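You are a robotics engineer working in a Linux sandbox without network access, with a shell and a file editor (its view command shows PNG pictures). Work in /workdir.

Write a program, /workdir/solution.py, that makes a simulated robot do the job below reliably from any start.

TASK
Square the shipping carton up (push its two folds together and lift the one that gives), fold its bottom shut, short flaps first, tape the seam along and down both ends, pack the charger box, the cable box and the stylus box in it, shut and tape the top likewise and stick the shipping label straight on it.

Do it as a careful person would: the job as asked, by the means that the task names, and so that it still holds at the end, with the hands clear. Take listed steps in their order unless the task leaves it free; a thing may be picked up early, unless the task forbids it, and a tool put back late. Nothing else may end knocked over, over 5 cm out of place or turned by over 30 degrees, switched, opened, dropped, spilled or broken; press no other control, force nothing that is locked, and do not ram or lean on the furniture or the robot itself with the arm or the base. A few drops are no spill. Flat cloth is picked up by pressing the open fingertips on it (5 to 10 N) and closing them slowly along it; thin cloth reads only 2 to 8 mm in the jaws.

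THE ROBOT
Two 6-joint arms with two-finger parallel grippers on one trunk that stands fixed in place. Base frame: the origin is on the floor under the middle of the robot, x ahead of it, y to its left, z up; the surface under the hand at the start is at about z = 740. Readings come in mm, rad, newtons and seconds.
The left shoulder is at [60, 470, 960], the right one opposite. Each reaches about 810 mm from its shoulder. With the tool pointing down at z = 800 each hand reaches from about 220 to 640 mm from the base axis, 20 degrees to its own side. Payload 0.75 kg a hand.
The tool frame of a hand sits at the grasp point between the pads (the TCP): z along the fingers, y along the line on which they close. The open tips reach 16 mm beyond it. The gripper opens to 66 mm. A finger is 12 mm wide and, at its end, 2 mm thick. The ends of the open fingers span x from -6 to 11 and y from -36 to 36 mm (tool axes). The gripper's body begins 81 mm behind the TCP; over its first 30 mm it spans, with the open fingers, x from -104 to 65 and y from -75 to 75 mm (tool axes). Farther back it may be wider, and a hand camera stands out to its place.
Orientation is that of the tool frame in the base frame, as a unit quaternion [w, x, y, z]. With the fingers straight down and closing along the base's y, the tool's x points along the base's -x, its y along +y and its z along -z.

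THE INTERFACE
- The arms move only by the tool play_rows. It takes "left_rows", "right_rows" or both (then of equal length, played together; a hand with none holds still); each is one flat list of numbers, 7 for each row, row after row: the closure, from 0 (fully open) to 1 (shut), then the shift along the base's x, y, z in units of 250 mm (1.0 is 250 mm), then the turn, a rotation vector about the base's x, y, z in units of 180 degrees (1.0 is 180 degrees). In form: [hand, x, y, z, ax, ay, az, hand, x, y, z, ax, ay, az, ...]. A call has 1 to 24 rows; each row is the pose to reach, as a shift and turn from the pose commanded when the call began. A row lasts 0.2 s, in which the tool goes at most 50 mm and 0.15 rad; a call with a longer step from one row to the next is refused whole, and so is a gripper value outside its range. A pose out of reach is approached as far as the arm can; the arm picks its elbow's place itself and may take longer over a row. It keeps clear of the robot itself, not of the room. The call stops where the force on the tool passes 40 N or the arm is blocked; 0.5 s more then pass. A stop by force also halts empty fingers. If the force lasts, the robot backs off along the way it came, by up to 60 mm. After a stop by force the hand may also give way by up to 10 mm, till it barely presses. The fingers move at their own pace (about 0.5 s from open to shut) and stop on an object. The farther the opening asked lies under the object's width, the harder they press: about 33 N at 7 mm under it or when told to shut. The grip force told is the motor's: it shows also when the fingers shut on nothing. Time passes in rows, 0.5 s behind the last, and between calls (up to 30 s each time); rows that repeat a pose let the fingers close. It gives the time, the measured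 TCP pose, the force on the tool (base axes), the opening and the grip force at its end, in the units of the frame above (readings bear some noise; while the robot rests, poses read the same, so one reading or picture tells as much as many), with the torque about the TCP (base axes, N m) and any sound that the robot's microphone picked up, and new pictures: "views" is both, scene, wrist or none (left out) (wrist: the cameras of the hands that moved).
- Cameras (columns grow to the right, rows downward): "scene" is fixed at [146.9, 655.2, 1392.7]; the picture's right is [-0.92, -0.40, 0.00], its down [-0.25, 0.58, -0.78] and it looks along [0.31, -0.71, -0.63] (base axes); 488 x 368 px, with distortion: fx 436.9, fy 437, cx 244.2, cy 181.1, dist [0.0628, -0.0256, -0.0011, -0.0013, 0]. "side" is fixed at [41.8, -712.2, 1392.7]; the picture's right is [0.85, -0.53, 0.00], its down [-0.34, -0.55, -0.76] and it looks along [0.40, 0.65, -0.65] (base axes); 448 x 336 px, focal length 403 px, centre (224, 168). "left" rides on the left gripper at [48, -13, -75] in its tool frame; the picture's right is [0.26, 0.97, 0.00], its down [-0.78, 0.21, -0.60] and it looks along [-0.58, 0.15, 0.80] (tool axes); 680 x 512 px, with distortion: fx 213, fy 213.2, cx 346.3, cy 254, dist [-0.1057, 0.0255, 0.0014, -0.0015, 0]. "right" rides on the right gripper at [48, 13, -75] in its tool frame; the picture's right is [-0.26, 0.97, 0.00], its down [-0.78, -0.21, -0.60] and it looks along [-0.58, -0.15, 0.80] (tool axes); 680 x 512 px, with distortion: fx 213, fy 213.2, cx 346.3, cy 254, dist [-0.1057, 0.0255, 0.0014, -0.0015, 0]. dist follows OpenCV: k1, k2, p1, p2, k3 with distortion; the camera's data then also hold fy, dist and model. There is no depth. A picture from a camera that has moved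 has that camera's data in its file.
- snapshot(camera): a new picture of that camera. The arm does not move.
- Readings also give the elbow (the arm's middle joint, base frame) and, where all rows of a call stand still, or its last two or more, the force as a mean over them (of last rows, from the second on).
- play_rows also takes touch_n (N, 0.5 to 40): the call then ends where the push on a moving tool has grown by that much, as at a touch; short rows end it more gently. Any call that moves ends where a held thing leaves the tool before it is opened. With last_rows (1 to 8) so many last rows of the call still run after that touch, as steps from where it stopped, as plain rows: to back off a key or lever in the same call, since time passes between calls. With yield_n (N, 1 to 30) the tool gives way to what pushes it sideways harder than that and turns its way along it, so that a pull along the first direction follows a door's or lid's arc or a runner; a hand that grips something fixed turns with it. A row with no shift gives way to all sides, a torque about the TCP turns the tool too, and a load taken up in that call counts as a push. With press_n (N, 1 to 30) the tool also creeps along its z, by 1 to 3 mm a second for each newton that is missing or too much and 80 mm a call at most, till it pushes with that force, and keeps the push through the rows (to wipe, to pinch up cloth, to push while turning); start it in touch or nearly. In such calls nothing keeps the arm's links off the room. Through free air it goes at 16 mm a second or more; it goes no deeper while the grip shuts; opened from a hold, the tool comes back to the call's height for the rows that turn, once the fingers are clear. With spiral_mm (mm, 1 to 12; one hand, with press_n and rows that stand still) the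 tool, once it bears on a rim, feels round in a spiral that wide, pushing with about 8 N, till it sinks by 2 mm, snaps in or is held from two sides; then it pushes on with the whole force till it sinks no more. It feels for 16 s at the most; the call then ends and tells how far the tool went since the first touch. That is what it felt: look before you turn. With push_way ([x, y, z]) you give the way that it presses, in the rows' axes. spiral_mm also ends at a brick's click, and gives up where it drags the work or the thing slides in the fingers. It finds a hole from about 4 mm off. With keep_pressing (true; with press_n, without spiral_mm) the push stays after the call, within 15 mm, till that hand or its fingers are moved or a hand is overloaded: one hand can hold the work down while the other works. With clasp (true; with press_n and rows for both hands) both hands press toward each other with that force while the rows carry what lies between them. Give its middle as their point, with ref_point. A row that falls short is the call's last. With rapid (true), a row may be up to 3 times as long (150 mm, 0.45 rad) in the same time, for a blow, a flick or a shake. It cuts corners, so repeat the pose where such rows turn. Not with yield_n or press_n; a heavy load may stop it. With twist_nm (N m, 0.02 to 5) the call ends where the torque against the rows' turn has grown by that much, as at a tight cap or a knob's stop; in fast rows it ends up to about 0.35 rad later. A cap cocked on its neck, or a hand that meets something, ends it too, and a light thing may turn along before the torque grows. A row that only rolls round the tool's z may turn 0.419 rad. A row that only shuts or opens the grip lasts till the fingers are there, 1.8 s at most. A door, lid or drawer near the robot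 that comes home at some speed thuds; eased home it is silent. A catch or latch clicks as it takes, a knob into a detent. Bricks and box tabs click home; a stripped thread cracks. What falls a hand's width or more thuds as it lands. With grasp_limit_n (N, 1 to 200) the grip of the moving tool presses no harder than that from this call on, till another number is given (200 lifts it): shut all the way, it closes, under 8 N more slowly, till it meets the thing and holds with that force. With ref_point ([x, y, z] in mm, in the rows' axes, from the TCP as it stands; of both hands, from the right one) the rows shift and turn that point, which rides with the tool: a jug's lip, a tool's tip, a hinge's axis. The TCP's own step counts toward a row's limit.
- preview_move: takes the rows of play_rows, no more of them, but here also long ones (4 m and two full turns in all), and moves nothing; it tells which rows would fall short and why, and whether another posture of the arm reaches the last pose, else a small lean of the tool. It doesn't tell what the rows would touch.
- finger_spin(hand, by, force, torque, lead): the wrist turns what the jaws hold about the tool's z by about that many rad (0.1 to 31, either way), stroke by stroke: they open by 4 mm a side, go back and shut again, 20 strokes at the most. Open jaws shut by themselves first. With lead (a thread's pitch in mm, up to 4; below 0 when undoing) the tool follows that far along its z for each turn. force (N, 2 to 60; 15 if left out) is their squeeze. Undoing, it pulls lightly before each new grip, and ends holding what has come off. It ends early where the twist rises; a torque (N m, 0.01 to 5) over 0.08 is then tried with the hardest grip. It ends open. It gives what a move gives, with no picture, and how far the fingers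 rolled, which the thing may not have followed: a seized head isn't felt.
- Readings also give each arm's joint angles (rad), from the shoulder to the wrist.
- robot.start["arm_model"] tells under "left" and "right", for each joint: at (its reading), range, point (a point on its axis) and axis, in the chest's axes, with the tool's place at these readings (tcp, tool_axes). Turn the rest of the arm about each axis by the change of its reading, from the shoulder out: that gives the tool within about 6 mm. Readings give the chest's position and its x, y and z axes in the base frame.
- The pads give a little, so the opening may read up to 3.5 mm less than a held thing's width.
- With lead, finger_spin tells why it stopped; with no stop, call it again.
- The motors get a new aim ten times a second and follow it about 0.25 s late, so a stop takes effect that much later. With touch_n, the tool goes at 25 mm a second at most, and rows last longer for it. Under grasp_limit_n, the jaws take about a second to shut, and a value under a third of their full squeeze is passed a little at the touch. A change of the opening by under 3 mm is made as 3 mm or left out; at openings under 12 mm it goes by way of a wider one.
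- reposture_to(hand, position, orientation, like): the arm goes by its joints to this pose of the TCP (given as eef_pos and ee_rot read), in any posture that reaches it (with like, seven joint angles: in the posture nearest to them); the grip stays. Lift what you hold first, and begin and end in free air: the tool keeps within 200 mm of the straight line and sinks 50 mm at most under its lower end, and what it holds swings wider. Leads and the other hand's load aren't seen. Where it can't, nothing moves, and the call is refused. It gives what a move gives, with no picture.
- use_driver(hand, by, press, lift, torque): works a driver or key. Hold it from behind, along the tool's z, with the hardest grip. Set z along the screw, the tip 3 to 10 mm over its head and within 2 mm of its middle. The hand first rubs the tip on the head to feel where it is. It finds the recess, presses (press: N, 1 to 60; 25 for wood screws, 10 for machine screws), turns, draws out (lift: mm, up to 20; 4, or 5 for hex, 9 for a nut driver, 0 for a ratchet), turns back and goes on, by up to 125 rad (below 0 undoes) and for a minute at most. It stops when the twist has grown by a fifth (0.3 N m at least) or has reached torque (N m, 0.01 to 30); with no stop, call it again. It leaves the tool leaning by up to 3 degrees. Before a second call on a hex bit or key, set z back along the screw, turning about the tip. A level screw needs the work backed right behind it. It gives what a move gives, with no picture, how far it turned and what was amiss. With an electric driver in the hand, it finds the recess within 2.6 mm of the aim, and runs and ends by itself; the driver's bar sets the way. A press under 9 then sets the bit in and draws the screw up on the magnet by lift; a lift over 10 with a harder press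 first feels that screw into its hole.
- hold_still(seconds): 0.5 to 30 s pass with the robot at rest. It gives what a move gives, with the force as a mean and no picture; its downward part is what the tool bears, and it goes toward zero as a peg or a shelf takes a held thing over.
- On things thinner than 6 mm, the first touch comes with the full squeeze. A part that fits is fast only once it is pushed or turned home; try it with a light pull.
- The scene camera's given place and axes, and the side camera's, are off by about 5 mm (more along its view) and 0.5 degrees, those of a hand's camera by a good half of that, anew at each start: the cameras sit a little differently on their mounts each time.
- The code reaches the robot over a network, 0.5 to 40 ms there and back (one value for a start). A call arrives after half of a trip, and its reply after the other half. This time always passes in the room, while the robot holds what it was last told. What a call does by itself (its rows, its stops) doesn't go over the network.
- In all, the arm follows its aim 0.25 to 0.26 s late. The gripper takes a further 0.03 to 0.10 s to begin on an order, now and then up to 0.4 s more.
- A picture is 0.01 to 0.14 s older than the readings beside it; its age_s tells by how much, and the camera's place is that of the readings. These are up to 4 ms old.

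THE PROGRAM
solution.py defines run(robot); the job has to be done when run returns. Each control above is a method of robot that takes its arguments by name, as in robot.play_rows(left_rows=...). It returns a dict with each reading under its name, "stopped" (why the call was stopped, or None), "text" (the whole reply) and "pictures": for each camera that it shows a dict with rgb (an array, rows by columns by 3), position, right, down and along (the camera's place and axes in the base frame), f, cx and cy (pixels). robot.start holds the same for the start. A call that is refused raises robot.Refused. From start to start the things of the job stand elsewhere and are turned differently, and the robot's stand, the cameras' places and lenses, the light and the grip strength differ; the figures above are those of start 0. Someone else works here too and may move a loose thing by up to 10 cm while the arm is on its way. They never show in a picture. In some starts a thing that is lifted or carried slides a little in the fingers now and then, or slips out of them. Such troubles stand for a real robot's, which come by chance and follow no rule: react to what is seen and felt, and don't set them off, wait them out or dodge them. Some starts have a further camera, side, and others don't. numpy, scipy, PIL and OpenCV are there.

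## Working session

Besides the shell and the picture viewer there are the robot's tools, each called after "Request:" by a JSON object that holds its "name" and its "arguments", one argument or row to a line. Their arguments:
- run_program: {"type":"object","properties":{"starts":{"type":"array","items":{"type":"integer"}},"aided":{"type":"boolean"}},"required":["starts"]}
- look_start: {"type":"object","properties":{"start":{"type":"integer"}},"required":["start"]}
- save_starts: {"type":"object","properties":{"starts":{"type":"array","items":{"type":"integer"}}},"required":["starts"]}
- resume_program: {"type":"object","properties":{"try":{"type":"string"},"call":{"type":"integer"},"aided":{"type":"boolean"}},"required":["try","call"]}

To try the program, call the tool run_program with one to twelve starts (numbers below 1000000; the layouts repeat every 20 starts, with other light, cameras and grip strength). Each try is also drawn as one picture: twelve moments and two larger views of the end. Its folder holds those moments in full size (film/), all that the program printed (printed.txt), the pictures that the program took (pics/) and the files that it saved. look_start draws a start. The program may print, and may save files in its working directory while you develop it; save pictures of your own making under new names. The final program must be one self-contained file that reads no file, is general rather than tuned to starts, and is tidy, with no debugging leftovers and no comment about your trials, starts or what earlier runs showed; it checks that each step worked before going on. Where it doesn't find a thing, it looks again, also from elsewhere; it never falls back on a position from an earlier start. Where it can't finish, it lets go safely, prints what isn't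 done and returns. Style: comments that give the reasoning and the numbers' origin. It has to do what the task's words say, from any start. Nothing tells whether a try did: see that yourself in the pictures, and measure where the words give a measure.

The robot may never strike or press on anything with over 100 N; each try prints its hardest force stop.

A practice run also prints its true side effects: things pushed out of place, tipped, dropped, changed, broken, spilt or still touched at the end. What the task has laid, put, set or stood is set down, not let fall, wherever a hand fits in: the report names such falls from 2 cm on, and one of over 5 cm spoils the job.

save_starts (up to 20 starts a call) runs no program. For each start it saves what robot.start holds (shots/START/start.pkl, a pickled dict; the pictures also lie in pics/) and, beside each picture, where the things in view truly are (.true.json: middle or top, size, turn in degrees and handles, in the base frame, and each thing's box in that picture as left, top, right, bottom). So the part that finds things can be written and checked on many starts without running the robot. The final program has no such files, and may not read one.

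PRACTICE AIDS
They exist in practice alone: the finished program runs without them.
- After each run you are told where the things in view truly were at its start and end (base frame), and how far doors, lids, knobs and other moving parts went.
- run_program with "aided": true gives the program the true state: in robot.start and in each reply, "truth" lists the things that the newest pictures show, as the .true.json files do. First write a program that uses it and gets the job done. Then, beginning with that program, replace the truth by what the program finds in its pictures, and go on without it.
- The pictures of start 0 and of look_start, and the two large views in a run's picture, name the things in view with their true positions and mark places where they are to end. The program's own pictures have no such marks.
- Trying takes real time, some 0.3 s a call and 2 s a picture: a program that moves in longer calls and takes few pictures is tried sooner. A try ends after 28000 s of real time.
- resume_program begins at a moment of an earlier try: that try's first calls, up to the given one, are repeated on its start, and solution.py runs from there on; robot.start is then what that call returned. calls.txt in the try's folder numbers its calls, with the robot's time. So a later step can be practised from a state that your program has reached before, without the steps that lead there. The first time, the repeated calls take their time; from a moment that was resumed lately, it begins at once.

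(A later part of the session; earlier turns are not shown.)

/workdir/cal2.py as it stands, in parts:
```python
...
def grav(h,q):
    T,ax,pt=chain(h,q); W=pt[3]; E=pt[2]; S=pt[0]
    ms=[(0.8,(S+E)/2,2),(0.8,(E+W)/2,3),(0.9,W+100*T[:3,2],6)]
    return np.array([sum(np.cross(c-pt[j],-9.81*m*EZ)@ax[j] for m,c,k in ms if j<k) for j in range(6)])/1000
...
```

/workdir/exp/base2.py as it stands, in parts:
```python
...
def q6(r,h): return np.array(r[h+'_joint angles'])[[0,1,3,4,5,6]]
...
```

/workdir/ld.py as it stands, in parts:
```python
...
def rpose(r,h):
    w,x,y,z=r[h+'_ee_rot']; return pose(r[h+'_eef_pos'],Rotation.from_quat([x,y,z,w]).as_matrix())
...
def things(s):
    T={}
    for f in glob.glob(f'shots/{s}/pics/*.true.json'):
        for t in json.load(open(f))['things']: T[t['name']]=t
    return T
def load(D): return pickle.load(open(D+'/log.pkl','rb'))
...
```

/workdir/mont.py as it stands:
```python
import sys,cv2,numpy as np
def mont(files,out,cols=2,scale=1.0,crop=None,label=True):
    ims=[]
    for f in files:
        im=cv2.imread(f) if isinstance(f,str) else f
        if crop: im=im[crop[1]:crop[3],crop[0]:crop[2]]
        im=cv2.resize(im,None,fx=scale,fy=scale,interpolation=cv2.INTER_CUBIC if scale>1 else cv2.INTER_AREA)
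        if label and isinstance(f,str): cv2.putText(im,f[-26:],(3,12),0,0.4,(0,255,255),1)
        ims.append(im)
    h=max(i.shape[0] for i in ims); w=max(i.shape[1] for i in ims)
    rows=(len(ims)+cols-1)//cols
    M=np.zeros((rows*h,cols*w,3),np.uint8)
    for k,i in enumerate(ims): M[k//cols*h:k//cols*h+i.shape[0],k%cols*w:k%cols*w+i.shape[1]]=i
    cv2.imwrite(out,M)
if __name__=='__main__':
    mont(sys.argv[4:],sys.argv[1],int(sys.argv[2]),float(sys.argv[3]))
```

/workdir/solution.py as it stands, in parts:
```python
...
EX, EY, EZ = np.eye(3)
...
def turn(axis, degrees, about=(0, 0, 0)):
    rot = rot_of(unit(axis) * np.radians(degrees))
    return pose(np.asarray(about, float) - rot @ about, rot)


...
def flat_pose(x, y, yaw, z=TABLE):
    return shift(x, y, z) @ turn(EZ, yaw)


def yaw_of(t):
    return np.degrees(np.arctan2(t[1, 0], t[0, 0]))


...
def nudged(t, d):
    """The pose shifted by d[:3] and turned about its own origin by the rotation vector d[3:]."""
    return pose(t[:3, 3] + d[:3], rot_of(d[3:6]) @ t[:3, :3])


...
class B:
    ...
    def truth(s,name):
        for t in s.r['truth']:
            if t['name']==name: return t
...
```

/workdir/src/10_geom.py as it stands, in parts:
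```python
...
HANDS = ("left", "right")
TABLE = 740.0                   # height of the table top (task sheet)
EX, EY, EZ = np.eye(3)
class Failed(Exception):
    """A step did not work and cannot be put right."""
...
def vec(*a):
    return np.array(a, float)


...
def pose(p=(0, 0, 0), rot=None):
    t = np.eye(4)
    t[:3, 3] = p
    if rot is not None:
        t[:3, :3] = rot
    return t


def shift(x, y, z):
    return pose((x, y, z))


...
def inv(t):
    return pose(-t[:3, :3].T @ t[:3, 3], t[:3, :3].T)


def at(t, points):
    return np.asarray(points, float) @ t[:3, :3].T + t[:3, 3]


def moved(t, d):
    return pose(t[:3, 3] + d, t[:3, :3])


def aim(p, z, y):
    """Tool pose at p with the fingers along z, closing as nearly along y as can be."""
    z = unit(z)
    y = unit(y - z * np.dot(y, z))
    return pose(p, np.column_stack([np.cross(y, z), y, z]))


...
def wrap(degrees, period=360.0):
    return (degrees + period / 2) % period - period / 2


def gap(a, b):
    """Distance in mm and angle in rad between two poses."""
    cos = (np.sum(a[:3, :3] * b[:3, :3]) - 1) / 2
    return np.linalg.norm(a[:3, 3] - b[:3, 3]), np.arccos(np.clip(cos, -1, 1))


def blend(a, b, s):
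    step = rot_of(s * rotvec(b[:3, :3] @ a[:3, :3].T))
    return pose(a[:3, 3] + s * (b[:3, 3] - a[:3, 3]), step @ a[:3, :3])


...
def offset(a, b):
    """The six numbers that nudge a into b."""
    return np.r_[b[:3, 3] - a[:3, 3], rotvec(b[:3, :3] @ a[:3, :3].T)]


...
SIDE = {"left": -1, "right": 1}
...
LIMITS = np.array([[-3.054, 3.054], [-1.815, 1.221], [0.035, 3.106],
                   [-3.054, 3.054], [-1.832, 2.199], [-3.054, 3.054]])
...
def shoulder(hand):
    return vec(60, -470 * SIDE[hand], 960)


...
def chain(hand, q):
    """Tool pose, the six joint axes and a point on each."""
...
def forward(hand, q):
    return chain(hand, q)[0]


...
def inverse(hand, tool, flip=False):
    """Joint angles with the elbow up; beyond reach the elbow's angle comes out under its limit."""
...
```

View /workdir/v/a.png

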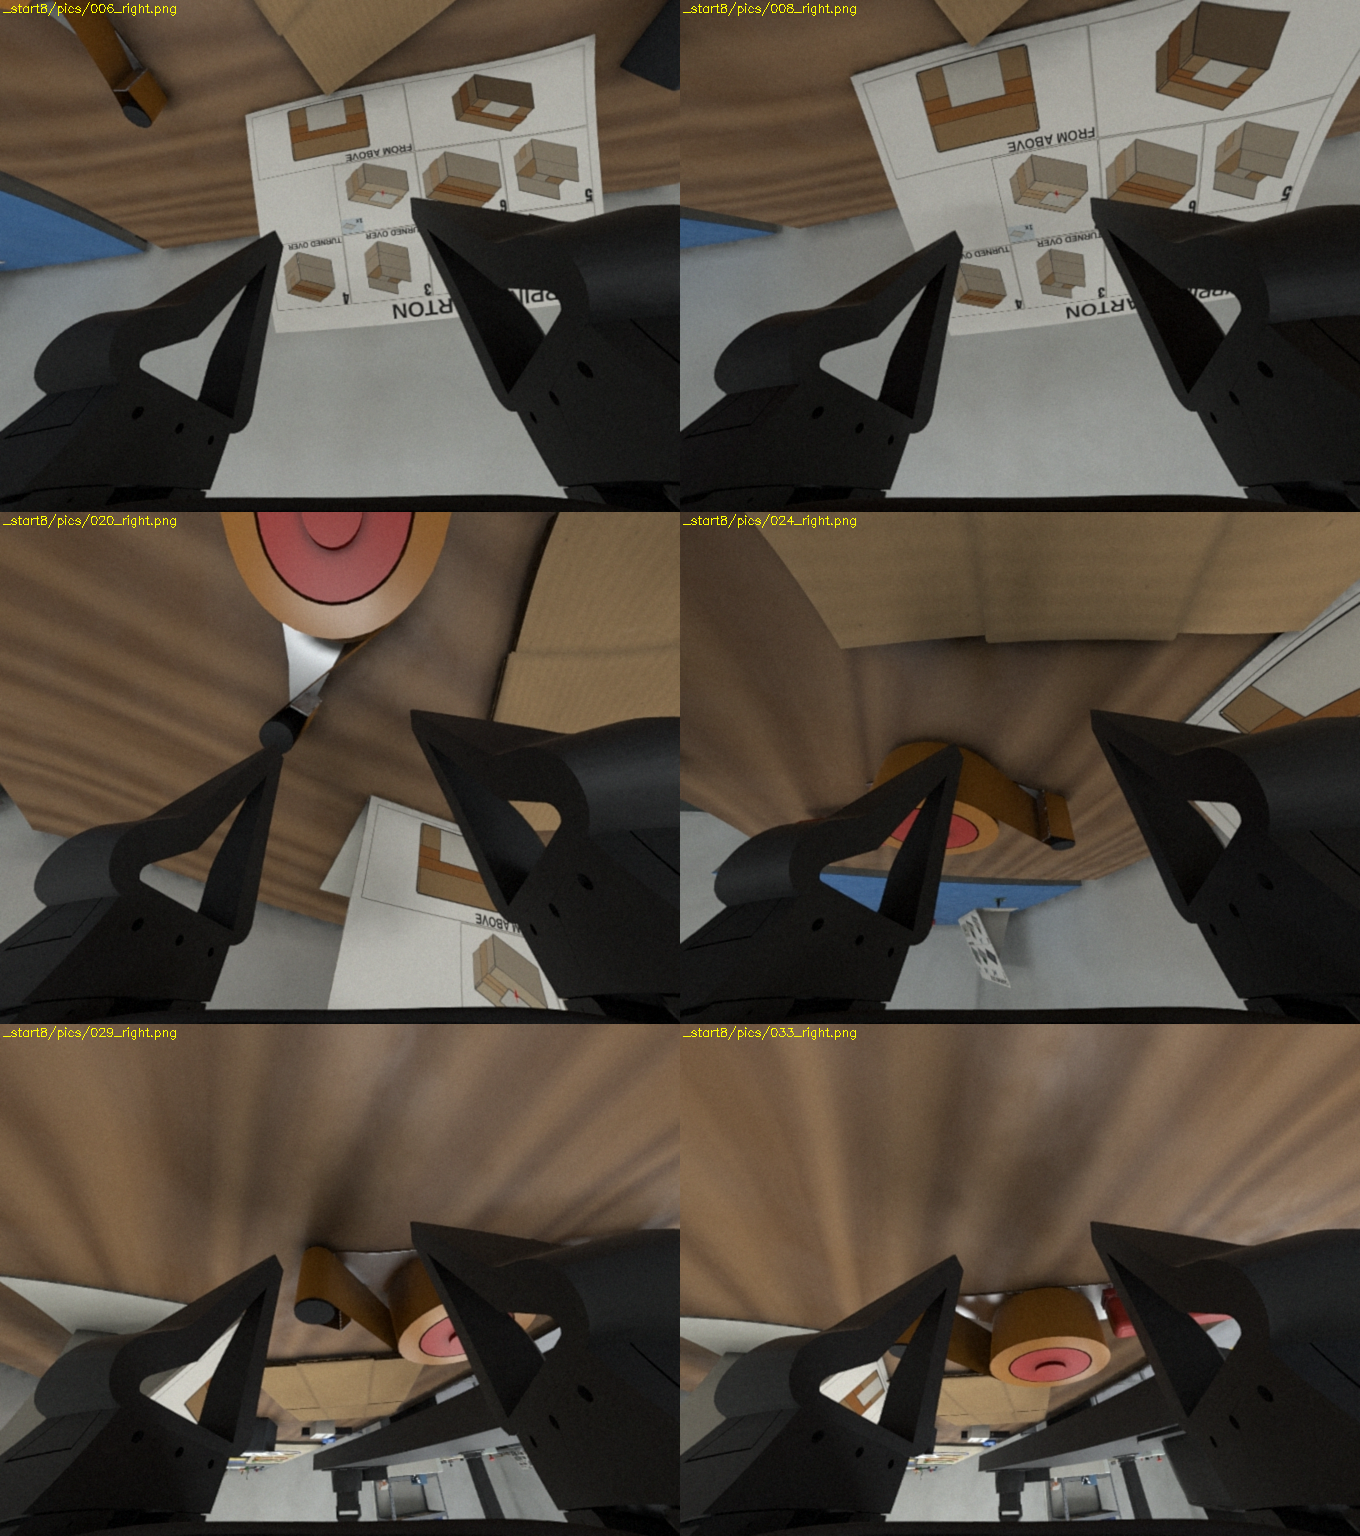

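```bash
cd /workdir && cat > /tmp/lag.py <<'E'
from cal2 import *
for D in('runs/006_start4','runs/006_start0'):
    L=load(D)
    for h in HANDS:
        rows=[];prev=None
        for r in L:
            q=q6(r,h); c=inverse(h,r['cmd'][h],q[4]<0)
            if prev is not None: rows.append((c-q,c-prev,grav(h,q),q-pq))
            prev=c;pq=q
        E,Dq,G,M=map(np.array,zip(*rows))
        print(D,h,len(E),'fk err',np.max([gap(forward(h,q6(r,h)),rpose(r,h)) for r in L],0))
        for j in range(6):
            ok=(abs(Dq[:,j])>.06)&(abs(E[:,j])<.06)
            A=np.c_[np.sign(Dq[ok,j]),G[ok,j],np.ones(ok.sum()),np.sign(Dq[ok,j])*abs(G[ok,j])]
            x=np.linalg.lstsq(A,E[ok,j]*1000,rcond=None)[0]
            x1=np.linalg.lstsq(A[:,:1],E[ok,j]*1000,rcond=None)[0]
            print('  ',j,ok.sum(),x,np.std(A@x-E[ok,j]*1000).round(1),'|',x1,np.std(A[:,:1]@x1-E[ok,j]*1000).round(1))
print(L[3]['text'])
print(L[3].keys())
print(L[3]['left_joint angles'],L[3]['left_ee_rot'])
E
PYTHONPATH=. python3 /tmp/lag.py
```

```text
Traceback (most recent call last):
  File "/tmp/lag.py", line 1, in <module>
    from cal2 import *
  File "/workdir/cal2.py", line 1, in <module>
    from cal1 import *
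  File "/workdir/cal1.py", line 1, in <module>
    from ld import *
  File "/workdir/ld.py", line 2, in <module>
    for f in sorted(glob.glob('/workdir/src/*.py')): exec(compile(open(f).read(),f,'exec'))
                                                     ~~~~^^^^^^^^^^^^^^^^^^^^^^^^^^^^^^^^^^
  File "/workdir/src/10_geom.py", line 2, in <module>
    import cv2
ModuleNotFoundError: No module named 'cv2'
```

```bash
cd /workdir && echo $PYTHONPATH; which python3; cp /tmp/lag.py lag.py; python3 lag.py
```

```text
/bin/python3
runs/006_start4 left 68 fk err [1.46 0.  ]
   0 27 [2.77 0.   0.04 0.  ] 1.1 | [2.77] 1.1
   1 25 [14.14 -2.72 -5.26  0.8 ] 2.0 | [20.45] 4.6
   2 32 [ 46.5    3.19 -18.26  -9.71] 4.2 | [6.83] 4.3
   3 32 [  2.13 -12.38   1.29   2.02] 4.2 | [4.85] 5.1
   4 27 [ 3.31 -9.58  0.49  5.24] 4.1 | [4.84] 4.5
   5 33 [ 3.48  0.   -0.34 -0.  ] 5.5 | [3.47] 5.5
runs/006_start4 right 68 fk err [0.99 0.  ]
   0 28 [ 3.23  0.   -0.13  0.  ] 1.9 | [3.25] 1.9
   1 29 [ 8.06 -3.37 -0.87  1.62] 1.6 | [15.96] 6.1
   2 27 [ 5.03 -0.21 -3.29  1.29] 2.3 | [9.3] 2.4
   3 28 [ 1.97 -9.23  0.47  3.75] 2.9 | [3.93] 3.5
   4 26 [ 5.33 -8.45 -1.52 -5.42] 2.5 | [4.76] 2.9
   5 33 [ 3.05  0.   -1.13 -0.  ] 5.0 | [3.01] 5.0
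runs/006_start0 left 70 fk err [1.18 0.  ]
   0 25 [2.31 0.   0.66 0.  ] 1.4 | [2.28] 1.4
   1 26 [ 8.64 -3.05 -1.96  1.37] 1.8 | [15.26] 5.0
   2 29 [ -0.48   2.02 -11.36   2.35] 3.3 | [8.28] 3.4
   3 30 [  4.55 -10.63  -0.57  -2.58] 3.8 | [5.03] 4.5
   4 29 [  4.96 -10.09  -1.59  -0.66] 3.8 | [3.8] 4.7
   5 32 [ 3.41 -0.    1.03  0.  ] 5.0 | [3.41] 5.0
runs/006_start0 right 70 fk err [0.93 0.  ]
   0 31 [3.41 0.   0.2  0.  ] 2.1 | [3.39] 2.1
   1 22 [ 5.82 -2.26 -7.35  2.11] 1.9 | [15.68] 5.4
   2 31 [11.15 -0.61 -3.1  -0.6 ] 2.4 | [7.7] 2.8
   3 32 [ 2.93 -7.65 -0.19  4.92] 3.7 | [4.91] 4.2
   4 28 [ 3.51 -3.19 -0.27 10.28] 2.9 | [5.25] 3.4
   5 32 [ 3.53  0.    0.94 -0.  ] 4.8 | [3.35] 4.8
t: 10.0
left_eef_pos: [280.3, 329.7, 1043.8]
left_ee_rot: [-0.01, 0.0, 1.0, 0.006]
left_force: [5.2, -3.2, 1.7]
left_torque: [0.14, 0.13, 0.07]
left_opening: 66.0
left_finger_force: 0.1
left_joint angles: [0.567, -0.305, 0.0, 1.946, 0.0, 1.524, 0.565]
left_elbow: [32.1, 488.2, 1263.9]
right_eef_pos: [409.0, -199.8, 928.0]
right_ee_rot: [-0.035, -0.141, 0.986, 0.085]
right_force: [-12.2, -9.2, -3.1]
right_torque: [0.21, -0.27, -0.08]
right_opening: 66.0
right_finger_force: 0.0
right_joint angles: [0.576, 0.337, 0.0, 1.573, 0.195, 1.232, 0.227]
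right_elbow: [190.2, -385.0, 1223.9]
right joints allow a turn about the tool's z of: [2.793, -3.142]
chest position: [0.1, -0.2, 960.0]
chest axes: [[1.0, 0.0, 0.0], [0.0, 1.0, 0.0], [0.0, 0.0, 1.0]]
dict_keys(['stopped', 'text', 't', 'left_eef_pos', 'left_ee_rot', 'left_force', 'left_torque', 'left_opening', 'left_finger_force', 'left_joint angles', 'left_elbow', 'right_eef_pos', 'right_ee_rot', 'right_force', 'right_torque', 'right_opening', 'right_finger_force', 'right_joint angles', 'right_elbow', "right joints allow a turn about the tool's z of", 'chest position', 'chest axes', 'truth', 'pictures', 'cmd', 'n'])
[0.567, -0.305, 0.0, 1.946, 0.0, 1.524, 0.565] [-0.01, 0.0, 1.0, 0.006]
```

```bash
cd /workdir && rm lag.py && cat > src/20_motion.py <<'E'


# ----------------------------------------------------------------------- arms
# The readings come from the motors. What truly holds differs from them by a fixed offset in each
# joint and a shift of the arm's foot, and the hand's camera sits a little off its place. All poses
# in the task's steps are true ones; Arm converts.

STICTION = vec(3, 9, 7.5, 4, 4, 3) / 1000        # rad that each joint trails its command, unloaded


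class Arm:
    def __init__(self, hand):
        self.hand = hand
        self.error = np.zeros(15)     # joint offsets (6), shift of the foot (3), camera mount (6)
        self.trim = np.zeros(6)       # what the joints sag beyond the friction model, rad
        self.opening = 66.0
        self.load = np.zeros((0, 4))  # balls round what the hand holds, in the tool frame

    def read(self, reply):
        w, x, y, z = reply[self.hand + "_ee_rot"]
        self.reading = pose(reply[self.hand + "_eef_pos"], Rotation.from_quat([x, y, z, w]).as_matrix())
        self.joints = np.array(reply[self.hand + "_joint angles"])[[0, 1, 3, 4, 5, 6]]
        self.force = np.array(reply[self.hand + "_force"])
        self.width = reply[self.hand + "_opening"]

    def forget(self):
        """At the start and after a stop the robot's command is the pose that it reads."""
        self.sent, self.q, self.way = self.reading, self.joints, np.zeros(6)

    def true(self, q, error=None):
        error = self.error if error is None else error
        return moved(forward(self.hand, q + error[:6]), error[6:9])

    @property
    def tool(self):
        """Where the tool truly is."""
        return self.true(self.joints) @ inv(forward(self.hand, self.joints)) @ self.reading

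    @property
    def goal(self):
        """Where the tool was last told to be."""
        return self.true(self.q)

    def solve(self, tool, flip):
        return inverse(self.hand, moved(tool, -self.error[6:9]), flip) - self.error[:6]

    def trace(self, poses, q):
        """Joint angles along the poses, going on from q; angles run on past their limits."""
        path = []
        for tool in poses:
            both = [self.solve(tool, flip) for flip in (False, True)]
            both = [q + wrap(b - q, 2 * np.pi) for b in both]
            q = min(both, key=lambda b: np.abs(b - q).sum())
            path.append(q)
        return np.array(path)

    def command(self, q):
        """The pose to ask for so that the joints, which trail and sag, come to q."""
        step = q - self.q
        self.way = np.clip(self.way + step / 0.002, -1, 1)
        self.q = q
        # The shoulder sags by 3 mrad, and sticks by 1.5 mrad more, for each N m of the arm's
        # weight, which comes to 20 N m for each metre that the wrist is out.
        weight = 0.02 * np.linalg.norm((chain(self.hand, q)[2][3] - shoulder(self.hand))[:2]) * 0.75
        lead = self.way * (STICTION + vec(0, 0.0015 * weight, 0, 0, 0, 0))
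        return forward(self.hand, q + lead - vec(0, 0.003 * weight + 0.002, 0.004, 0, 0, 0) + self.trim)

    def balls(self, q, opening=None):
        """Balls (x, y, z, radius) that cover the arm, its hand and its load."""
        half = (self.opening if opening is None else opening) / 2
        tool, _, points = chain(self.hand, q + self.error[:6])
        fingers = [(x, s * (half + y), z, r) for s in (-1, 1) for x, y, z, r in FINGER]
        local = np.vstack([fingers, BODY, (48, 13 * SIDE[self.hand], -80, 21), self.load])
        links = [points[3] + s * (points[2] - points[3]) for s in np.linspace(0, 1, 7)] + [(points[1] + points[2]) / 2]
        centres = np.vstack([at(tool, local[:, :3]), links]) + self.error[6:9]
        return np.c_[centres, np.r_[local[:, 3], 40, 40, 42, 42, 42, 45, 55, 55]]


# The gripper as balls in the tool frame, from the task sheet and from the hands' views of each other.
FINGER = [(2, 1, 12, 4), (3, 3, 0, 7), (5, 7, -18, 12), (8, 12, -42, 20), (6, 14, -68, 22)]
BODY = [(-5, y, -100, 26) for y in (-56, -28, 0, 28, 56)] + [
    (-55, 0, -108, 28), (-82, 0, -108, 27), (0, 0, -135, 40), (0, 0, -170, 40)]


def block(frame, size, centre=(0, 0, 0)):
    """An obstacle: the inverse of its pose and half its size."""
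    return inv(frame @ pose(centre)), np.asarray(size, float) / 2


def clearance(balls, blocks, others=None):
    """The least gap between the balls and the blocks or the other balls."""
    frames, halves = np.array([b[0] for b in blocks]), np.array([b[1] for b in blocks])
    out = np.abs(balls[:, :3] @ frames[:, :3, :3].transpose(0, 2, 1) + frames[:, None, :3, 3]) - halves[:, None]
    gaps = np.linalg.norm(np.maximum(out, 0), axis=2) + np.minimum(out.max(2), 0) - balls[:, 3]
    if others is None:
        return gaps.min()
    apart = np.linalg.norm(balls[:, None, :3] - others[:, :3], axis=2) - balls[:, 3:] - others[:, 3]
    return min(gaps.min(), apart.min())


def slack(path):
    """How far the joints stay from their limits, in rad."""
    return min((path - LIMITS[:, 0]).min(), (LIMITS[:, 1] - path).min())


def densify(waypoints, mm, rad):
    """Straight lines through the waypoints ({hand: poses}) in steps that all hands take together."""
    lists = list(waypoints.values())
    out = [[] for _ in lists]
    for i in range(1, len(lists[0])):
        steps = int(max(max(np.divide(gap(w[i - 1], w[i]), (mm, rad))) for w in lists)) + 1
        for rows, w in zip(out, lists):
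            rows += [blend(w[i - 1], w[i], (k + 1) / steps) for k in range(steps)]
    return dict(zip(waypoints, out))


def between(a, b, rad):
    steps = int(np.abs((b - a) * (2, 2, 1.5, 1, 1, 0.7)).max() / rad) + 1
    return [a + (b - a) * (k + 1) / steps for k in range(steps)]


def find_way(start, goal, free):
    """Joint waypoints from start to goal by two random trees that grow together (RRT-Connect)."""
    def open_line(a, b):
        return all(free(q) for q in between(a, b, 0.05))

    if open_line(start, goal):
        return [start, goal]
    random = np.random.default_rng(0)
    trees = [[[start]], [[goal]]]
    for round_ in range(1500):
        spread = vec(0.4, 0.5, 0.5, 0.6, 0.6, 0.6) * (0.5 + round_ / 150)
        target = start + (goal - start) * random.uniform(-0.1, 1.1) + random.normal(size=6) * spread
        target = np.clip(target, LIMITS[:, 0] + 0.1, LIMITS[:, 1] - 0.1)
        ends = []
        for tree in trees[::1 if round_ % 2 else -1]:
            branch = min(tree, key=lambda b: np.abs(b[-1] - target).sum())
            reached = list(itertools.takewhile(free, between(branch[-1], target, 0.05)))
            if not reached:
                break
            tree.append(branch + [reached[-1]])
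            ends.append(reached[-1])
            target = reached[-1]
        if len(ends) == 2 and np.allclose(*ends):
            way = trees[0][-1] + trees[1][-1][-2::-1]
            way = [start] + [q for a, b in zip(way, way[1:]) for q in between(a, b, 0.3)]
            short = [0]
            while short[-1] < len(way) - 1:
                short.append(next((k for k in range(len(way) - 1, short[-1] + 1, -1)
                                   if open_line(way[short[-1]], way[k])), short[-1] + 1))
            return [way[k] for k in short]
    raise Failed("no free way for the arm")


class Rig:
    """Both arms, and the things that they have to keep clear of."""

    def __init__(self, robot):
        self.robot = robot
        self.arms = {hand: Arm(hand) for hand in HANDS}
        self.take(robot.start)
        for arm in self.arms.values():
            arm.forget()
        # The robot's platform has its top at z = 833 and its front at x = 175.
        self.things = {"table": [block(shift(400, 0, TABLE - 100), (3000, 3000, 200))],
                       "robot": [block(shift(0, 0, 815), (350, 1240, 40))]
                       + [block(pose(shoulder(h)), (190, 190, 200), (0, 0, -60)) for h in HANDS]}

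    def take(self, reply):
        self.reply = reply
        for arm in self.arms.values():
            arm.read(reply)

    def other(self, hand):
        return self.arms[HANDS[hand == "left"]]

    def blocks(self, ignore=()):
        return [b for name, group in self.things.items() if name not in ignore for b in group]

    def room(self, hand, q, ignore=(), opening=None):
        """The gap between this arm at q and all else."""
        other = self.other(hand)
        return clearance(self.arms[hand].balls(q, opening)[:-2], self.blocks(ignore),
                         None if "arm" in ignore else other.balls(other.q))

    def play(self, paths, rest=0, **options):
        """Run joint paths of equal length. False if the robot stopped on the way."""
        arms = [self.arms[hand] for hand in paths]
        rows = densify({a.hand: [a.sent] + [a.command(q) for q in paths[a.hand]] for a in arms}, 48, 0.145)
        rows = {hand: poses + poses[-1:] * rest for hand, poses in rows.items()}
        for first in range(0, len(rows[arms[0].hand]), 24):
            part = {a.hand + "_rows": [float(x) for t in rows[a.hand][first:first + 24]
                                       for x in (1 - a.opening / 66, *offset(a.sent, t) / ROW_UNITS)] for a in arms}
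            self.take(self.robot.play_rows(**part, **options))
            if self.reply["stopped"]:
                for arm in self.arms.values():
                    arm.forget()
                return False
            for arm in arms:
                arm.sent = rows[arm.hand][first:first + 24][-1]
        return True

    def line(self, waypoints, speed=100, rest=0, **options):
        """Straight lines through true poses ({hand: pose or poses}), at about this speed in mm/s."""
        waypoints = {hand: [self.arms[hand].goal] + list(np.reshape(w, (-1, 4, 4))) for hand, w in waypoints.items()}
        paths = {hand: self.arms[hand].trace(poses, self.arms[hand].q)
                 for hand, poses in densify(waypoints, speed / 5, min(speed / 1200, 0.12)).items()}
        if min(slack(path) for path in paths.values()) < -0.01:
            raise Failed("a move lies out of the arm's reach")
        return self.play(paths, rest, **options)

    def settle(self, *hands, within=1.5):
        """Take out what the joints still lack; only for hands that touch nothing."""
        for _ in range(3):
            arms = [a for a in map(self.arms.get, hands) if gap(a.tool, a.goal)[0] > within]
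            if not arms:
                return
            for arm in arms:
                lack = arm.q - arm.trace([arm.tool], arm.q)[0]
                arm.way = np.where(lack * arm.way < -0.003, -0.5 * arm.way, arm.way)
                arm.trim = np.clip(arm.trim + lack, -0.06, 0.06)
            self.play({arm.hand: [arm.q] for arm in arms})

    def grip(self, openings, rest=0, **options):
        for hand, opening in openings.items():
            self.arms[hand].opening = opening
        return self.play({hand: [self.arms[hand].q] for hand in openings}, rest, **options)

    def rate(self, hand, poses, ignore=(), opening=None, enough=15):
        """The better wrist posture for a run of poses: (merit, first joint angles, least gap)."""
        arm = self.arms[hand]
        poses = [poses[0]] + densify({hand: poses}, 25, 0.15)[hand]
        best = (-np.inf, None, -np.inf)
        for flip in (False, True):
            path = arm.trace(poses, arm.solve(poses[0], flip))
            spare = slack(path)
            if spare < 0.03:
                continue
            gap_ = min(self.room(hand, q, ignore, opening) for q in path)
            # A straight wrist swings round fast, so it costs merit, as do joints near their ends.
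            swing = np.abs(np.diff(path[:, 3])).max(initial=0)
            merit = (min(gap_, enough) + 30 * min(spare, 0.25) - 60 * max(swing - 0.25, 0)
                     - 0.5 * np.abs(path[0] - arm.q).sum() - 2 * max(np.abs(path[:, 3]).max() - 1.6, 0))
            best = max(best, (merit, path[0], gap_), key=lambda b: b[0])
        return best

    def travel(self, hand, goal, ignore=(), margin=30):
        """Go to joint angles, or to a pose, round all that is known to stand in the way."""
        arm = self.arms[hand]
        if np.ndim(goal) == 2:
            goal = self.rate(hand, [goal], ignore)[1]
            if goal is None:
                raise Failed("a place lies out of the arm's reach")
        ends = [(arm.true(q), self.room(hand, q, ignore)) for q in (arm.q, goal)]

        def free(q):
            # The margin narrows toward an end that is itself close to something.
            tool = arm.true(q)
            need = min(margin, *(gap_ - 2 + 0.15 * gap(tool, end)[0] for end, gap_ in ends))
            return self.room(hand, q, ignore) >= need

        way = find_way(arm.q, goal, free)
        if not self.play({hand: [q for a, b in zip(way, way[1:]) for q in between(a, b, 0.11)]}):
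            raise Failed("the %s arm ran into something" % hand)
        if np.abs(arm.joints - goal).max() > 1.5:
            # The robot has bent its wrist the other way round.
            x, y, z, w = Rotation.from_matrix(arm.sent[:3, :3]).as_quat()
            self.take(self.robot.reposture_to(hand=hand, position=arm.sent[:3, 3].tolist(),
                                              orientation=[w, x, y, z], like=np.insert(goal, 2, 0).tolist()))
            arm.forget()
            self.play({hand: [goal]})


ROW_UNITS = vec(250, 250, 250, np.pi, np.pi, np.pi)
E
sed -i '1s/^/import itertools\n\n/' src/10_geom.py
python3 - <<'E'
from ld import *
import time
class R: start=pickle.load(open('shots/0/start.pkl','rb'))
g=Rig(R)
t=time.time()
for i in range(200): g.room('left',g.arms['left'].q)
print((time.time()-t)/200, g.room('left',g.arms['left'].q), g.room('right',g.arms['right'].q))
print(g.rate('left',[aim((400,100,800),-EZ,EY)]))
print(R.start['pictures']['left'].keys())
E
python3 mont.py v/a.png 5 0.6 $(for s in $(seq 0 19); do echo shots/$s/pics/*scene.png; done)
```

```text
0.00022918343544006347 115.32648703171546 115.32648703171546
(np.float64(21.63655349112982), array([0.83, 0.71, 1.37, 0.  , 1.05, 0.83]), np.float64(43.99999999999977))
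dict_keys(['position', 'right', 'down', 'along', 'f', 'cx', 'cy', 'fy', 'dist', 'model', 'age_s', 'rgb'])
```

View /workdir/v/a.png

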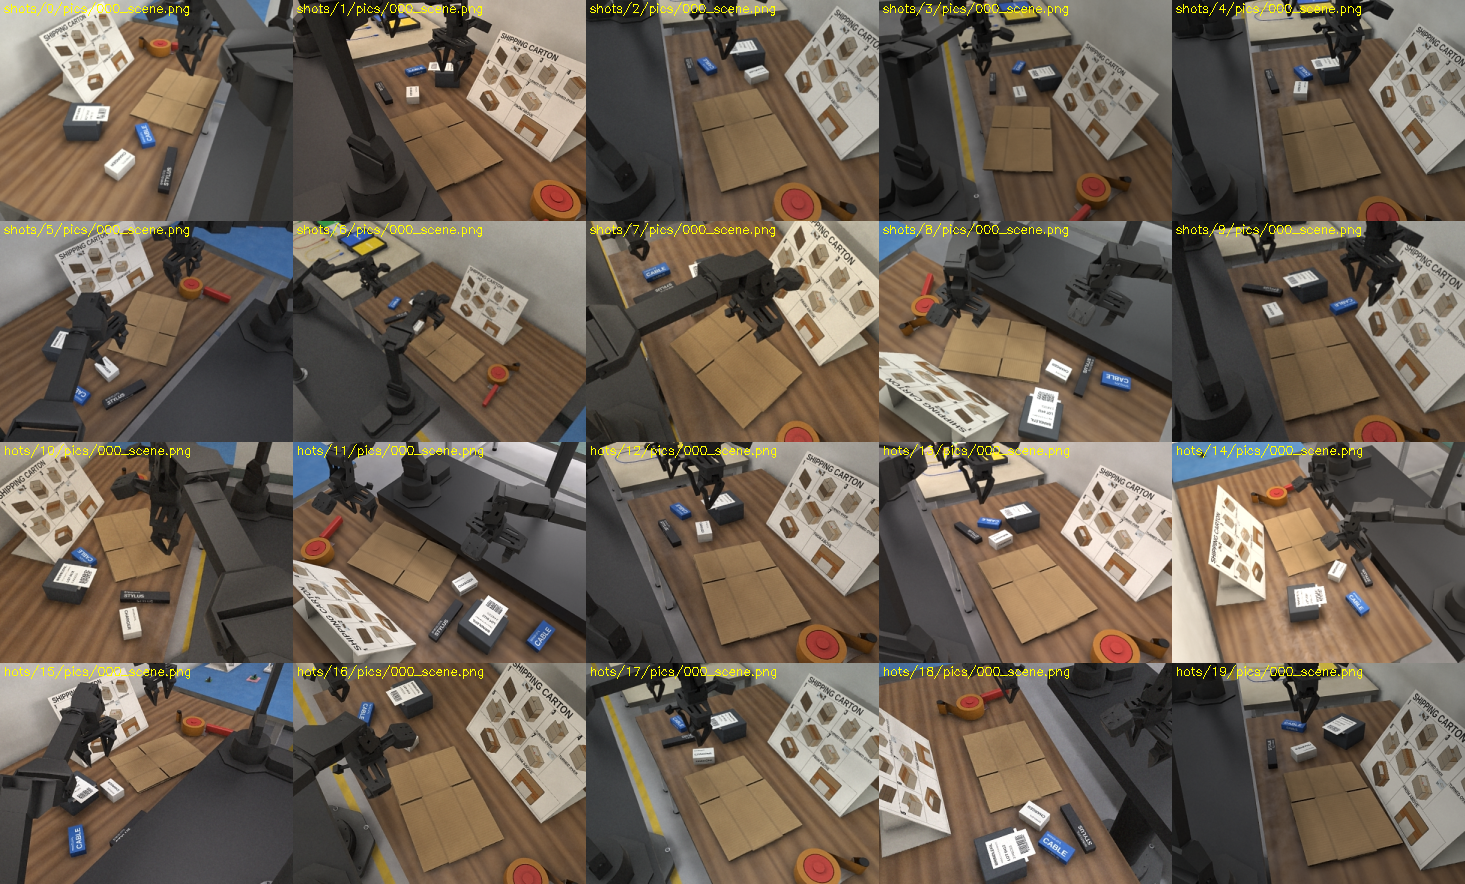

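```bash
cd /workdir && cat > src/30_view.py <<'E'


# ------------------------------------------------------------------- pictures

class View:
    """A picture with its camera's lens and pose (x right, y down, z along)."""

    def __init__(self, picture):
        self.rgb = np.asarray(picture["rgb"], np.float32)
        # Differences of logarithms depend neither on the brightness nor on the colour cast.
        self.log = np.log(cv2.GaussianBlur(self.rgb, (0, 0), 0.8) + 6)
        self.focal = vec(picture["f"], picture.get("fy", picture["f"]))
        self.centre = vec(picture["cx"], picture["cy"])
        self.dist = np.asarray(picture.get("dist", np.zeros(5)), float)
        u, _, v = np.linalg.svd(np.column_stack([picture["right"], picture["down"], picture["along"]]))
        self.camera = pose(picture["position"], u @ v)
        self.free = np.ones(self.rgb.shape[:2], np.uint8)

    def project(self, points, camera=None):
        """Pixels of points; far off the picture for those behind the lens or outside its field."""
        camera = self.camera if camera is None else camera
        c = (points - camera[:3, 3]) @ camera[:3, :3]
        depth = np.maximum(c[..., 2], 1.0)
        x, y = c[..., 0] / depth, c[..., 1] / depth
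        r2 = x * x + y * y
        k1, k2, p1, p2 = self.dist[:4]
        scale = 1 + k1 * r2 + k2 * r2 * r2
        pixels = np.stack([x * scale + 2 * p1 * x * y + p2 * (r2 + 2 * x * x),
                           y * scale + p1 * (r2 + 2 * y * y) + 2 * p2 * x * y], -1) * self.focal + self.centre
        pixels[(c[..., 2] <= 1) | (r2 > (6 if k2 > 0 else 1))] = -1000
        return pixels

    def rays(self, pixels):
        """Directions in the base frame that the pixels look along."""
        lens = np.array([[self.focal[0], 0, self.centre[0]], [0, self.focal[1], self.centre[1]], [0, 0, 1]])
        plain = cv2.undistortPointsIter(np.asarray(pixels, float).reshape(-1, 1, 2), lens, self.dist, None, None,
                                        (cv2.TERM_CRITERIA_COUNT, 30, 0))[:, 0]
        return np.c_[plain, np.ones(len(plain))] @ self.camera[:3, :3].T

    def on_plane(self, pixels, height):
        rays = self.rays(pixels)
        eye = self.camera[:3, 3]
        return eye + rays * ((height - eye[2]) / np.minimum(rays[:, 2], -1e-3))[:, None]

    def sample(self, image, pixels, border=0):
        flat = np.asarray(pixels, np.float32).reshape(-1, 2)
        padded = np.r_[flat, np.zeros((-len(flat) % 1024, 2), np.float32)].reshape(-1, 1024, 2)
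        out = cv2.remap(image, padded, None, cv2.INTER_LINEAR, borderValue=border)
        return out.reshape((-1,) + image.shape[2:])[:len(flat)].reshape(pixels.shape[:-1] + image.shape[2:])

    def sees(self, pixels):
        return self.sample(self.free * 255, pixels) == 255

    def hide(self, balls):
        """Mark what lies behind these balls as not seen."""
        height, width = self.free.shape
        grid = np.dstack(np.meshgrid(np.arange(1.5, width, 4), np.arange(1.5, height, 4)))
        hidden = behind(self.camera[:3, 3], self.rays(grid), balls).reshape(grid.shape[:2])
        self.free[np.kron(hidden, np.ones((4, 4)))[:height, :width] > 0] = 0

    def across(self, points, tangents, camera=None):
        """Pixels of points on edges, and the edges' normals there: outward where a face lies to the left."""
        pixels = self.project(points, camera)
        along = self.project(points + tangents, camera) - pixels
        along /= np.linalg.norm(along, axis=-1, keepdims=True) + 1e-9
        return pixels, np.stack([-along[..., 1], along[..., 0]], -1)

    def edges(self, image, points, tangents, reach, camera=None, signed=True, least=0.05):
        """The strongest step of the image within reach (pixels) across each edge point."""
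        pixels, normals = self.across(points, tangents, camera)
        s = np.arange(-reach - 1.5, reach + 1.6, 0.5)
        grid = pixels[:, None] + normals[:, None] * s[:, None]
        sideways = normals[:, None, ::-1] * (1.5, -1.5)
        profile = sum(self.sample(image, grid + k * sideways) for k in (-1, 0, 1)) / 3
        step, s = profile[:, :-4] - profile[:, 4:], s[2:-2]
        step = step if signed else np.linalg.norm(step.reshape(step.shape[:2] + (-1,)), axis=2)
        # Very strong steps count little more than clear ones, so that the nearer of two wins.
        k = np.argmax(np.minimum(step, 0.3 + 0.2 * step) * np.exp(-0.5 * (s / reach) ** 2), 1).clip(1, len(s) - 2)
        a, b, c = (step[np.arange(len(k)), k + d] for d in (-1, 0, 1))
        found = s[k] + 0.5 * np.clip((a - c) / (2 * (a - 2 * b + c) - 1e-9), -0.5, 0.5)
        seen = self.sees(grid).all(1)
        return pixels + normals * found[:, None], normals, seen & (b > least) & (b >= np.maximum(a, c)), seen


def behind(eye, rays, balls):
    """Which rays from the eye meet one of the balls (those round the eye itself apart)."""
    centres = balls[:, :3] - eye
    distance = np.linalg.norm(centres, axis=1)
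    cos = np.sqrt(1 - np.minimum(balls[:, 3] / distance, 1) ** 2)
    outside = distance > balls[:, 3] + 5
    rays = rays / np.linalg.norm(rays, axis=1, keepdims=True)
    return (rays @ (centres / distance[:, None]).T > cos)[:, outside].any(1)


def edge_points(segments, count):
    """Points spread over the segments, and the segments' directions at them."""
    segments = np.asarray(segments, float)
    s = np.linspace(0.07, 0.93, count)[:, None]
    points = segments[:, None, 0] * (1 - s) + segments[:, None, 1] * s
    along = segments[:, 1] - segments[:, 0]
    return points.reshape(-1, 3), np.repeat(along / np.linalg.norm(along, axis=1, keepdims=True), count, 0)


def placed_camera(view, arm, error=None):
    """The true pose of a hand's camera when it took the view."""
    error = arm.error if error is None else error
    told = inv(forward(arm.hand, view.joints)) @ view.told
    return arm.true(view.joints, error) @ nudged(told, error[9:])


def look(rig, hand):
    arm = rig.arms[hand]
    view = View(rig.robot.snapshot(camera=hand)["pictures"][hand])
    view.hand, view.told, view.joints = hand, view.camera, arm.joints
    view.camera = placed_camera(view, arm)
    view.hide(np.vstack([a.balls(a.joints, a.width) for a in rig.arms.values()]))
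    return view


def viewpoints(rig, hand, target, distances, tilts, count=400):
    """Joint angles, found by chance, at which the hand points at the target from free air."""
    arm, random, found = rig.arms[hand], np.random.default_rng(1), []
    for _ in range(count):
        z = (turn(EZ, random.uniform(0, 360)) @ turn(EX, random.uniform(*tilts)))[:3, :3] @ -EZ
        tool = aim(target - z * random.uniform(*distances), z, random.normal(size=3))
        for flip in (False, True):
            q = arm.solve(tool, flip)
            if slack(q) > 0.2 and abs(q[3]) < 1.7 and abs(q[4]) > 0.25 and rig.room(hand, q) > 30:
                found.append(q)
    return found
E
cat > src/40_calibrate.py <<'E'


# ---------------------------------------------------------------- calibration
# The flat carton is the pattern. Its frame: origin on the table under its middle, x toward the top
# flaps, y toward the left fold. It is 370 x 254 mm; the long flaps reach to 127, the short to 123.

def flat_outline():
    """The flat carton's upper edges, the card to their left; the first ten make the outline."""
    def top(x, y):
        return x, y, 12.5 if y < 35 else 11.5 - 0.03 * (y - 38)
    outline = [(127, -182, 127, 32), (123, 38, 123, 182), (53, -182, 127, -182), (123, 182, 53, 182)]
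    slots = [(127, 32, 53, 32), (53, 38, 123, 38)]
    folds = [(-48, -185, 48, -185), (48, 185, -48, 185)]

    def mirrored(lines):
        return lines + [(-c, d, -a, b) for a, b, c, d in lines]
    return [(top(a, b), top(c, d)) for a, b, c, d in mirrored(outline) + folds + mirrored(slots)]


def card_image(view):
    """Card is brighter than the wood, and yellower."""
    return 2 * view.log[..., 1] - view.log[..., 0]


def slopes(view, image, blur):
    smooth = cv2.GaussianBlur(image, (0, 0), blur)
    return np.dstack([cv2.Sobel(smooth, cv2.CV_32F, *d) / 8 * view.free for d in ((1, 0), (0, 1))])


def find_flat(view, x=(230, 600), y=(-480, -60), yaw=(-40, 50)):
    """The flat carton's pose that fits the view best, roughly."""
    slope = slopes(view, card_image(view), 3.5)
    points, tangents = edge_points(flat_outline()[:10], 5)
    spots = np.dstack(np.meshgrid(np.arange(*x, 8), np.arange(*y, 8), TABLE)[:3]).reshape(-1, 1, 3)
    best = (-np.inf, None)
    for angle in np.arange(*yaw, 3):
        turned = turn(EZ, angle)
        pixels, normals = view.across(spots + at(turned, points), at(turned, tangents))
        score = np.clip(-(view.sample(slope, pixels) * normals).sum(2), -0.01, 0.025).sum(1)
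        best = max(best, (score.max(), pose(spots[score.argmax(), 0]) @ turned), key=lambda b: b[0])
    return best[1]


def locate_camera(view, flat, degrees):
    """The camera's pose over the flat carton and its covariance; None if the edges do not fit."""
    points, tangents = edge_points(flat_outline(), 14)
    points, tangents = at(flat, points), tangents @ flat[:3, :3].T
    image = card_image(view)
    slope = slopes(view, image, 2.5)

    def score(d):
        pixels, normals = view.across(points[:140:2], tangents[:140:2], nudged(view.camera, d))
        return np.clip(-(view.sample(slope, pixels) * normals).sum(1), 0, 0.03).sum()

    steps = np.radians(np.arange(-degrees, degrees + 0.1, 1.5))
    d = max((vec(0, 0, 0, *w) for w in itertools.product(steps, repeat=3)), key=score)
    for reach in (12, 10, 7, 5, 3, 2.5):
        pixels, normals, good, seen = view.edges(image, points, tangents, reach, nudged(view.camera, d))
        good[140:] &= reach <= 5
        if good.sum() < 40:
            return None

        def misfit(d):
            return np.r_[((view.project(points, nudged(view.camera, d)) - pixels) * normals).sum(1)[good], d[:3] / 30]

        fit = optimize.least_squares(misfit, d, loss="soft_l1", f_scale=reach / 6, x_scale=[1] * 3 + [0.005] * 3)
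        d = fit.x
    if (np.abs(fit.fun) < 0.7).sum() < 0.65 * seen.sum():
        return None
    return inv(flat) @ nudged(view.camera, d), np.linalg.inv(fit.jac.T @ fit.jac)


# How large each error may be, from the task sheet: joints (rad), foot, camera place (mm) and axes.
ERROR_SIZE = np.r_[np.radians([0.5, 0.5, 0.5, 3, 3, 3]), 4, 4, 4, 2.5, 2.5, 2.5, np.radians([0.3] * 3)]


def adjust(rig, sightings, flat):
    """Fit the arms' errors and the carton's pose to the sightings; gives that pose and their misfits."""
    noise = np.diag(np.r_[[0.7] * 3, [0.002] * 3] ** 2)
    weights = [np.linalg.inv(np.linalg.cholesky(spread + noise)) for _, _, spread in sightings]

    def misfit(x):
        errors = dict(zip(HANDS, x[3:].reshape(2, -1) * ERROR_SIZE))
        return np.concatenate([weight @ offset(placed_camera(view, rig.arms[view.hand], errors[view.hand]),
                                               flat_pose(*x[:3]) @ seen)
                               for (view, seen, _), weight in zip(sightings, weights)] + [x[3:]])

    start = np.concatenate([flat[:2, 3], [yaw_of(flat)]] + [rig.arms[hand].error / ERROR_SIZE for hand in HANDS])
    fit = optimize.least_squares(misfit, start, loss="soft_l1", f_scale=2.5)
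    for hand, error in zip(HANDS, fit.x[3:].reshape(2, -1) * ERROR_SIZE):
        rig.arms[hand].error = error
    return flat_pose(*fit.x[:3]), np.linalg.norm(fit.fun[:6 * len(sightings)].reshape(-1, 6), axis=1)


def park(rig, hand):
    """High up on the hand's own side, out of the other's way."""
    rig.travel(hand, vec(0.35, -0.35, 1.75, 0, 1.65, 0.35))


def calibrate(rig):
    """Look at the flat carton from many postures. Gives its pose and the views."""
    views, sightings, flat = [], [], None
    rig.travel("right", aim((330, -270, 1090), (0.1, 0, -1), EY))
    park(rig, "left")
    for hand in ("right", "left"):
        arm = rig.arms[hand]
        if flat is None:
            flat = find_flat(look(rig, hand))
        choice = viewpoints(rig, hand, flat[:3, 3], (220, 420), (0, 60), 1500)
        visited, count = [], 0
        while count < 7 and len(visited) < 14 and choice:
            # Postures that differ most tell the joints' errors apart best.
            q = max(choice, key=lambda q: min((np.linalg.norm((q - v) * (2, 2, 2, 1, 1, 0.5)) for v in visited),
                                              default=-np.abs(q - arm.q).sum()))
            visited.append(q)
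            rig.travel(hand, q)
            views.append(look(rig, hand))
            sighting = locate_camera(views[-1], flat, 3 if count >= 2 else 9)
            print(hand, np.round(q, 1), sighting is not None)
            if sighting is not None:
                count += 1
                sightings.append((views[-1],) + sighting)
                flat, misfits = adjust(rig, sightings, flat)
        park(rig, hand)
    print(np.round(misfits, 1))
    for view in views:
        view.camera = placed_camera(view, rig.arms[view.hand])
    return flat, views
E
cat > exp/h.py <<'E'

import pickle,sys,json,time
np.set_printoptions(precision=1,suppress=True,linewidth=200)
class Rec:
    def __init__(s,robot): s.robot=robot; s.start=robot.start; s.log=[]; s.n=0; s.truth={}; s.upd(robot.start); s.Refused=robot.Refused
    def upd(s,r):
        for t in r.get('truth') or []: s.truth[t['name']]=dict(t,n=s.n)
    def __getattr__(s,k):
        def f(**a):
            r=getattr(s.robot,k)(**a); s.n+=1; s.upd(r); d=dict(r); d['n']=s.n; d['call']=k
            if RIG: d['err']={h:RIG[0].arms[h].error.copy() for h in HANDS}
            s.log.append(d)
            if r.get('stopped'): print('  #%d STOP'%s.n,r['stopped'])
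            for l in r['text'].split('\n'):
                if not l.startswith(('t:','left','right','chest','truth','stopped')) and l.strip() and k!='snapshot': print('  #%d'%s.n,l[:200])
            return r
        return f
RIG=[]
def DOWN(*p): return aim(p,-EZ,EY)
def st(tag=''):
    g=RIG[0]; T=g.robot.truth; o='#%d %s'%(g.robot.n,tag)
    for h in HANDS:
        a=g.arms[h]; e=offset(a.goal,a.tool); o+=f" {h[0]}{a.tool[:3,3].round().astype(int)} e{e[:3].round().astype(int)} F{a.force.round().astype(int)} w{a.width:.0f}"
    c=T.get('shipping carton'); P='shipping carton '
    w=lambda n: '%d'%T[P+n]['now']+('' if T[P+n]['n']==g.robot.n else '?') if P+n in T else '-'
    if c: o+=f"\n     carton {np.array(c['centre']).astype(int)} y{c['yaw']:.0f} t{c['tilt']}{'' if c['n']==g.robot.n else '?'} wall {w('left wall')},{w('right wall')}"+''.join(' '+e[0]+':'+','.join(w(s+' '+e+' flap') for s in('left','right','front','back')) for e in('bottom','top'))
    print(o)
def snap(*cams):
    for c in cams or ('scene',): RIG[0].robot.snapshot(camera=c)
def save(**k):
    g=RIG[0]; pickle.dump(dict(k,arms={h:dict(vars(g.arms[h])) for h in HANDS},things=g.things,n=g.robot.n+BASE[0],truth=g.robot.truth),open('state_%d.pkl'%(g.robot.n+BASE[0]),'wb')); print('saved at',g.robot.n+BASE[0])
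BASE=[0]
def run(robot):
    R=Rec(robot); g=Rig(R); RIG.append(g); so=sys.stdout; sys.stdout=open('out.txt','w'); S={}
    if STATE:
        S=pickle.loads(STATE); g.things=S['things']; BASE[0]=S['n']
        for k,t in S['truth'].items(): R.truth.setdefault(k,dict(t,n=-1))
        for h in HANDS: vars(g.arms[h]).update(S['arms'][h])
    try: main(g,S)
    except Exception:
        import traceback; traceback.print_exc(file=sys.stdout); print('EXC',file=so)
    finally: sys.stdout.close(); sys.stdout=so; pickle.dump(R.log,open('log.pkl','wb'))
E
cat > mk.sh <<'E'
#!/bin/bash
# mk.sh exp/eN.py [state.pkl] : experiment build
cd /workdir
{ cat src/[1-4]*.py; [ -n "$MORE" ] && cat $MORE; cat exp/h.py; python3 -c "
import sys
print('STATE=',repr(open(sys.argv[1],'rb').read()) if len(sys.argv)>1 else None)" $2; cat $1; } > solution.py
python3 -m py_compile solution.py && rm -rf __pycache__
E
chmod +x mk.sh
cat > exp/e5.py <<'E'
def main(g,S):
    g.things['unknown']=[block(shift(400,0,TABLE),(1000,2000,180)),block(shift(780,-200,TABLE),(500,1200,540))]
    t=time.process_time()
    flat,views=calibrate(g)
    print(flat[:3,3],yaw_of(flat),time.process_time()-t); st()
    for h in HANDS: e=g.arms[h].error; print(h,np.degrees(e[:6]),e[6:12],np.degrees(e[12:]))
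    snap()
    pickle.dump(views,open('views.pkl','wb')) if 0 else None
    save(flat=flat)
E
./mk.sh exp/e5.py
```

```text
(no output)
```

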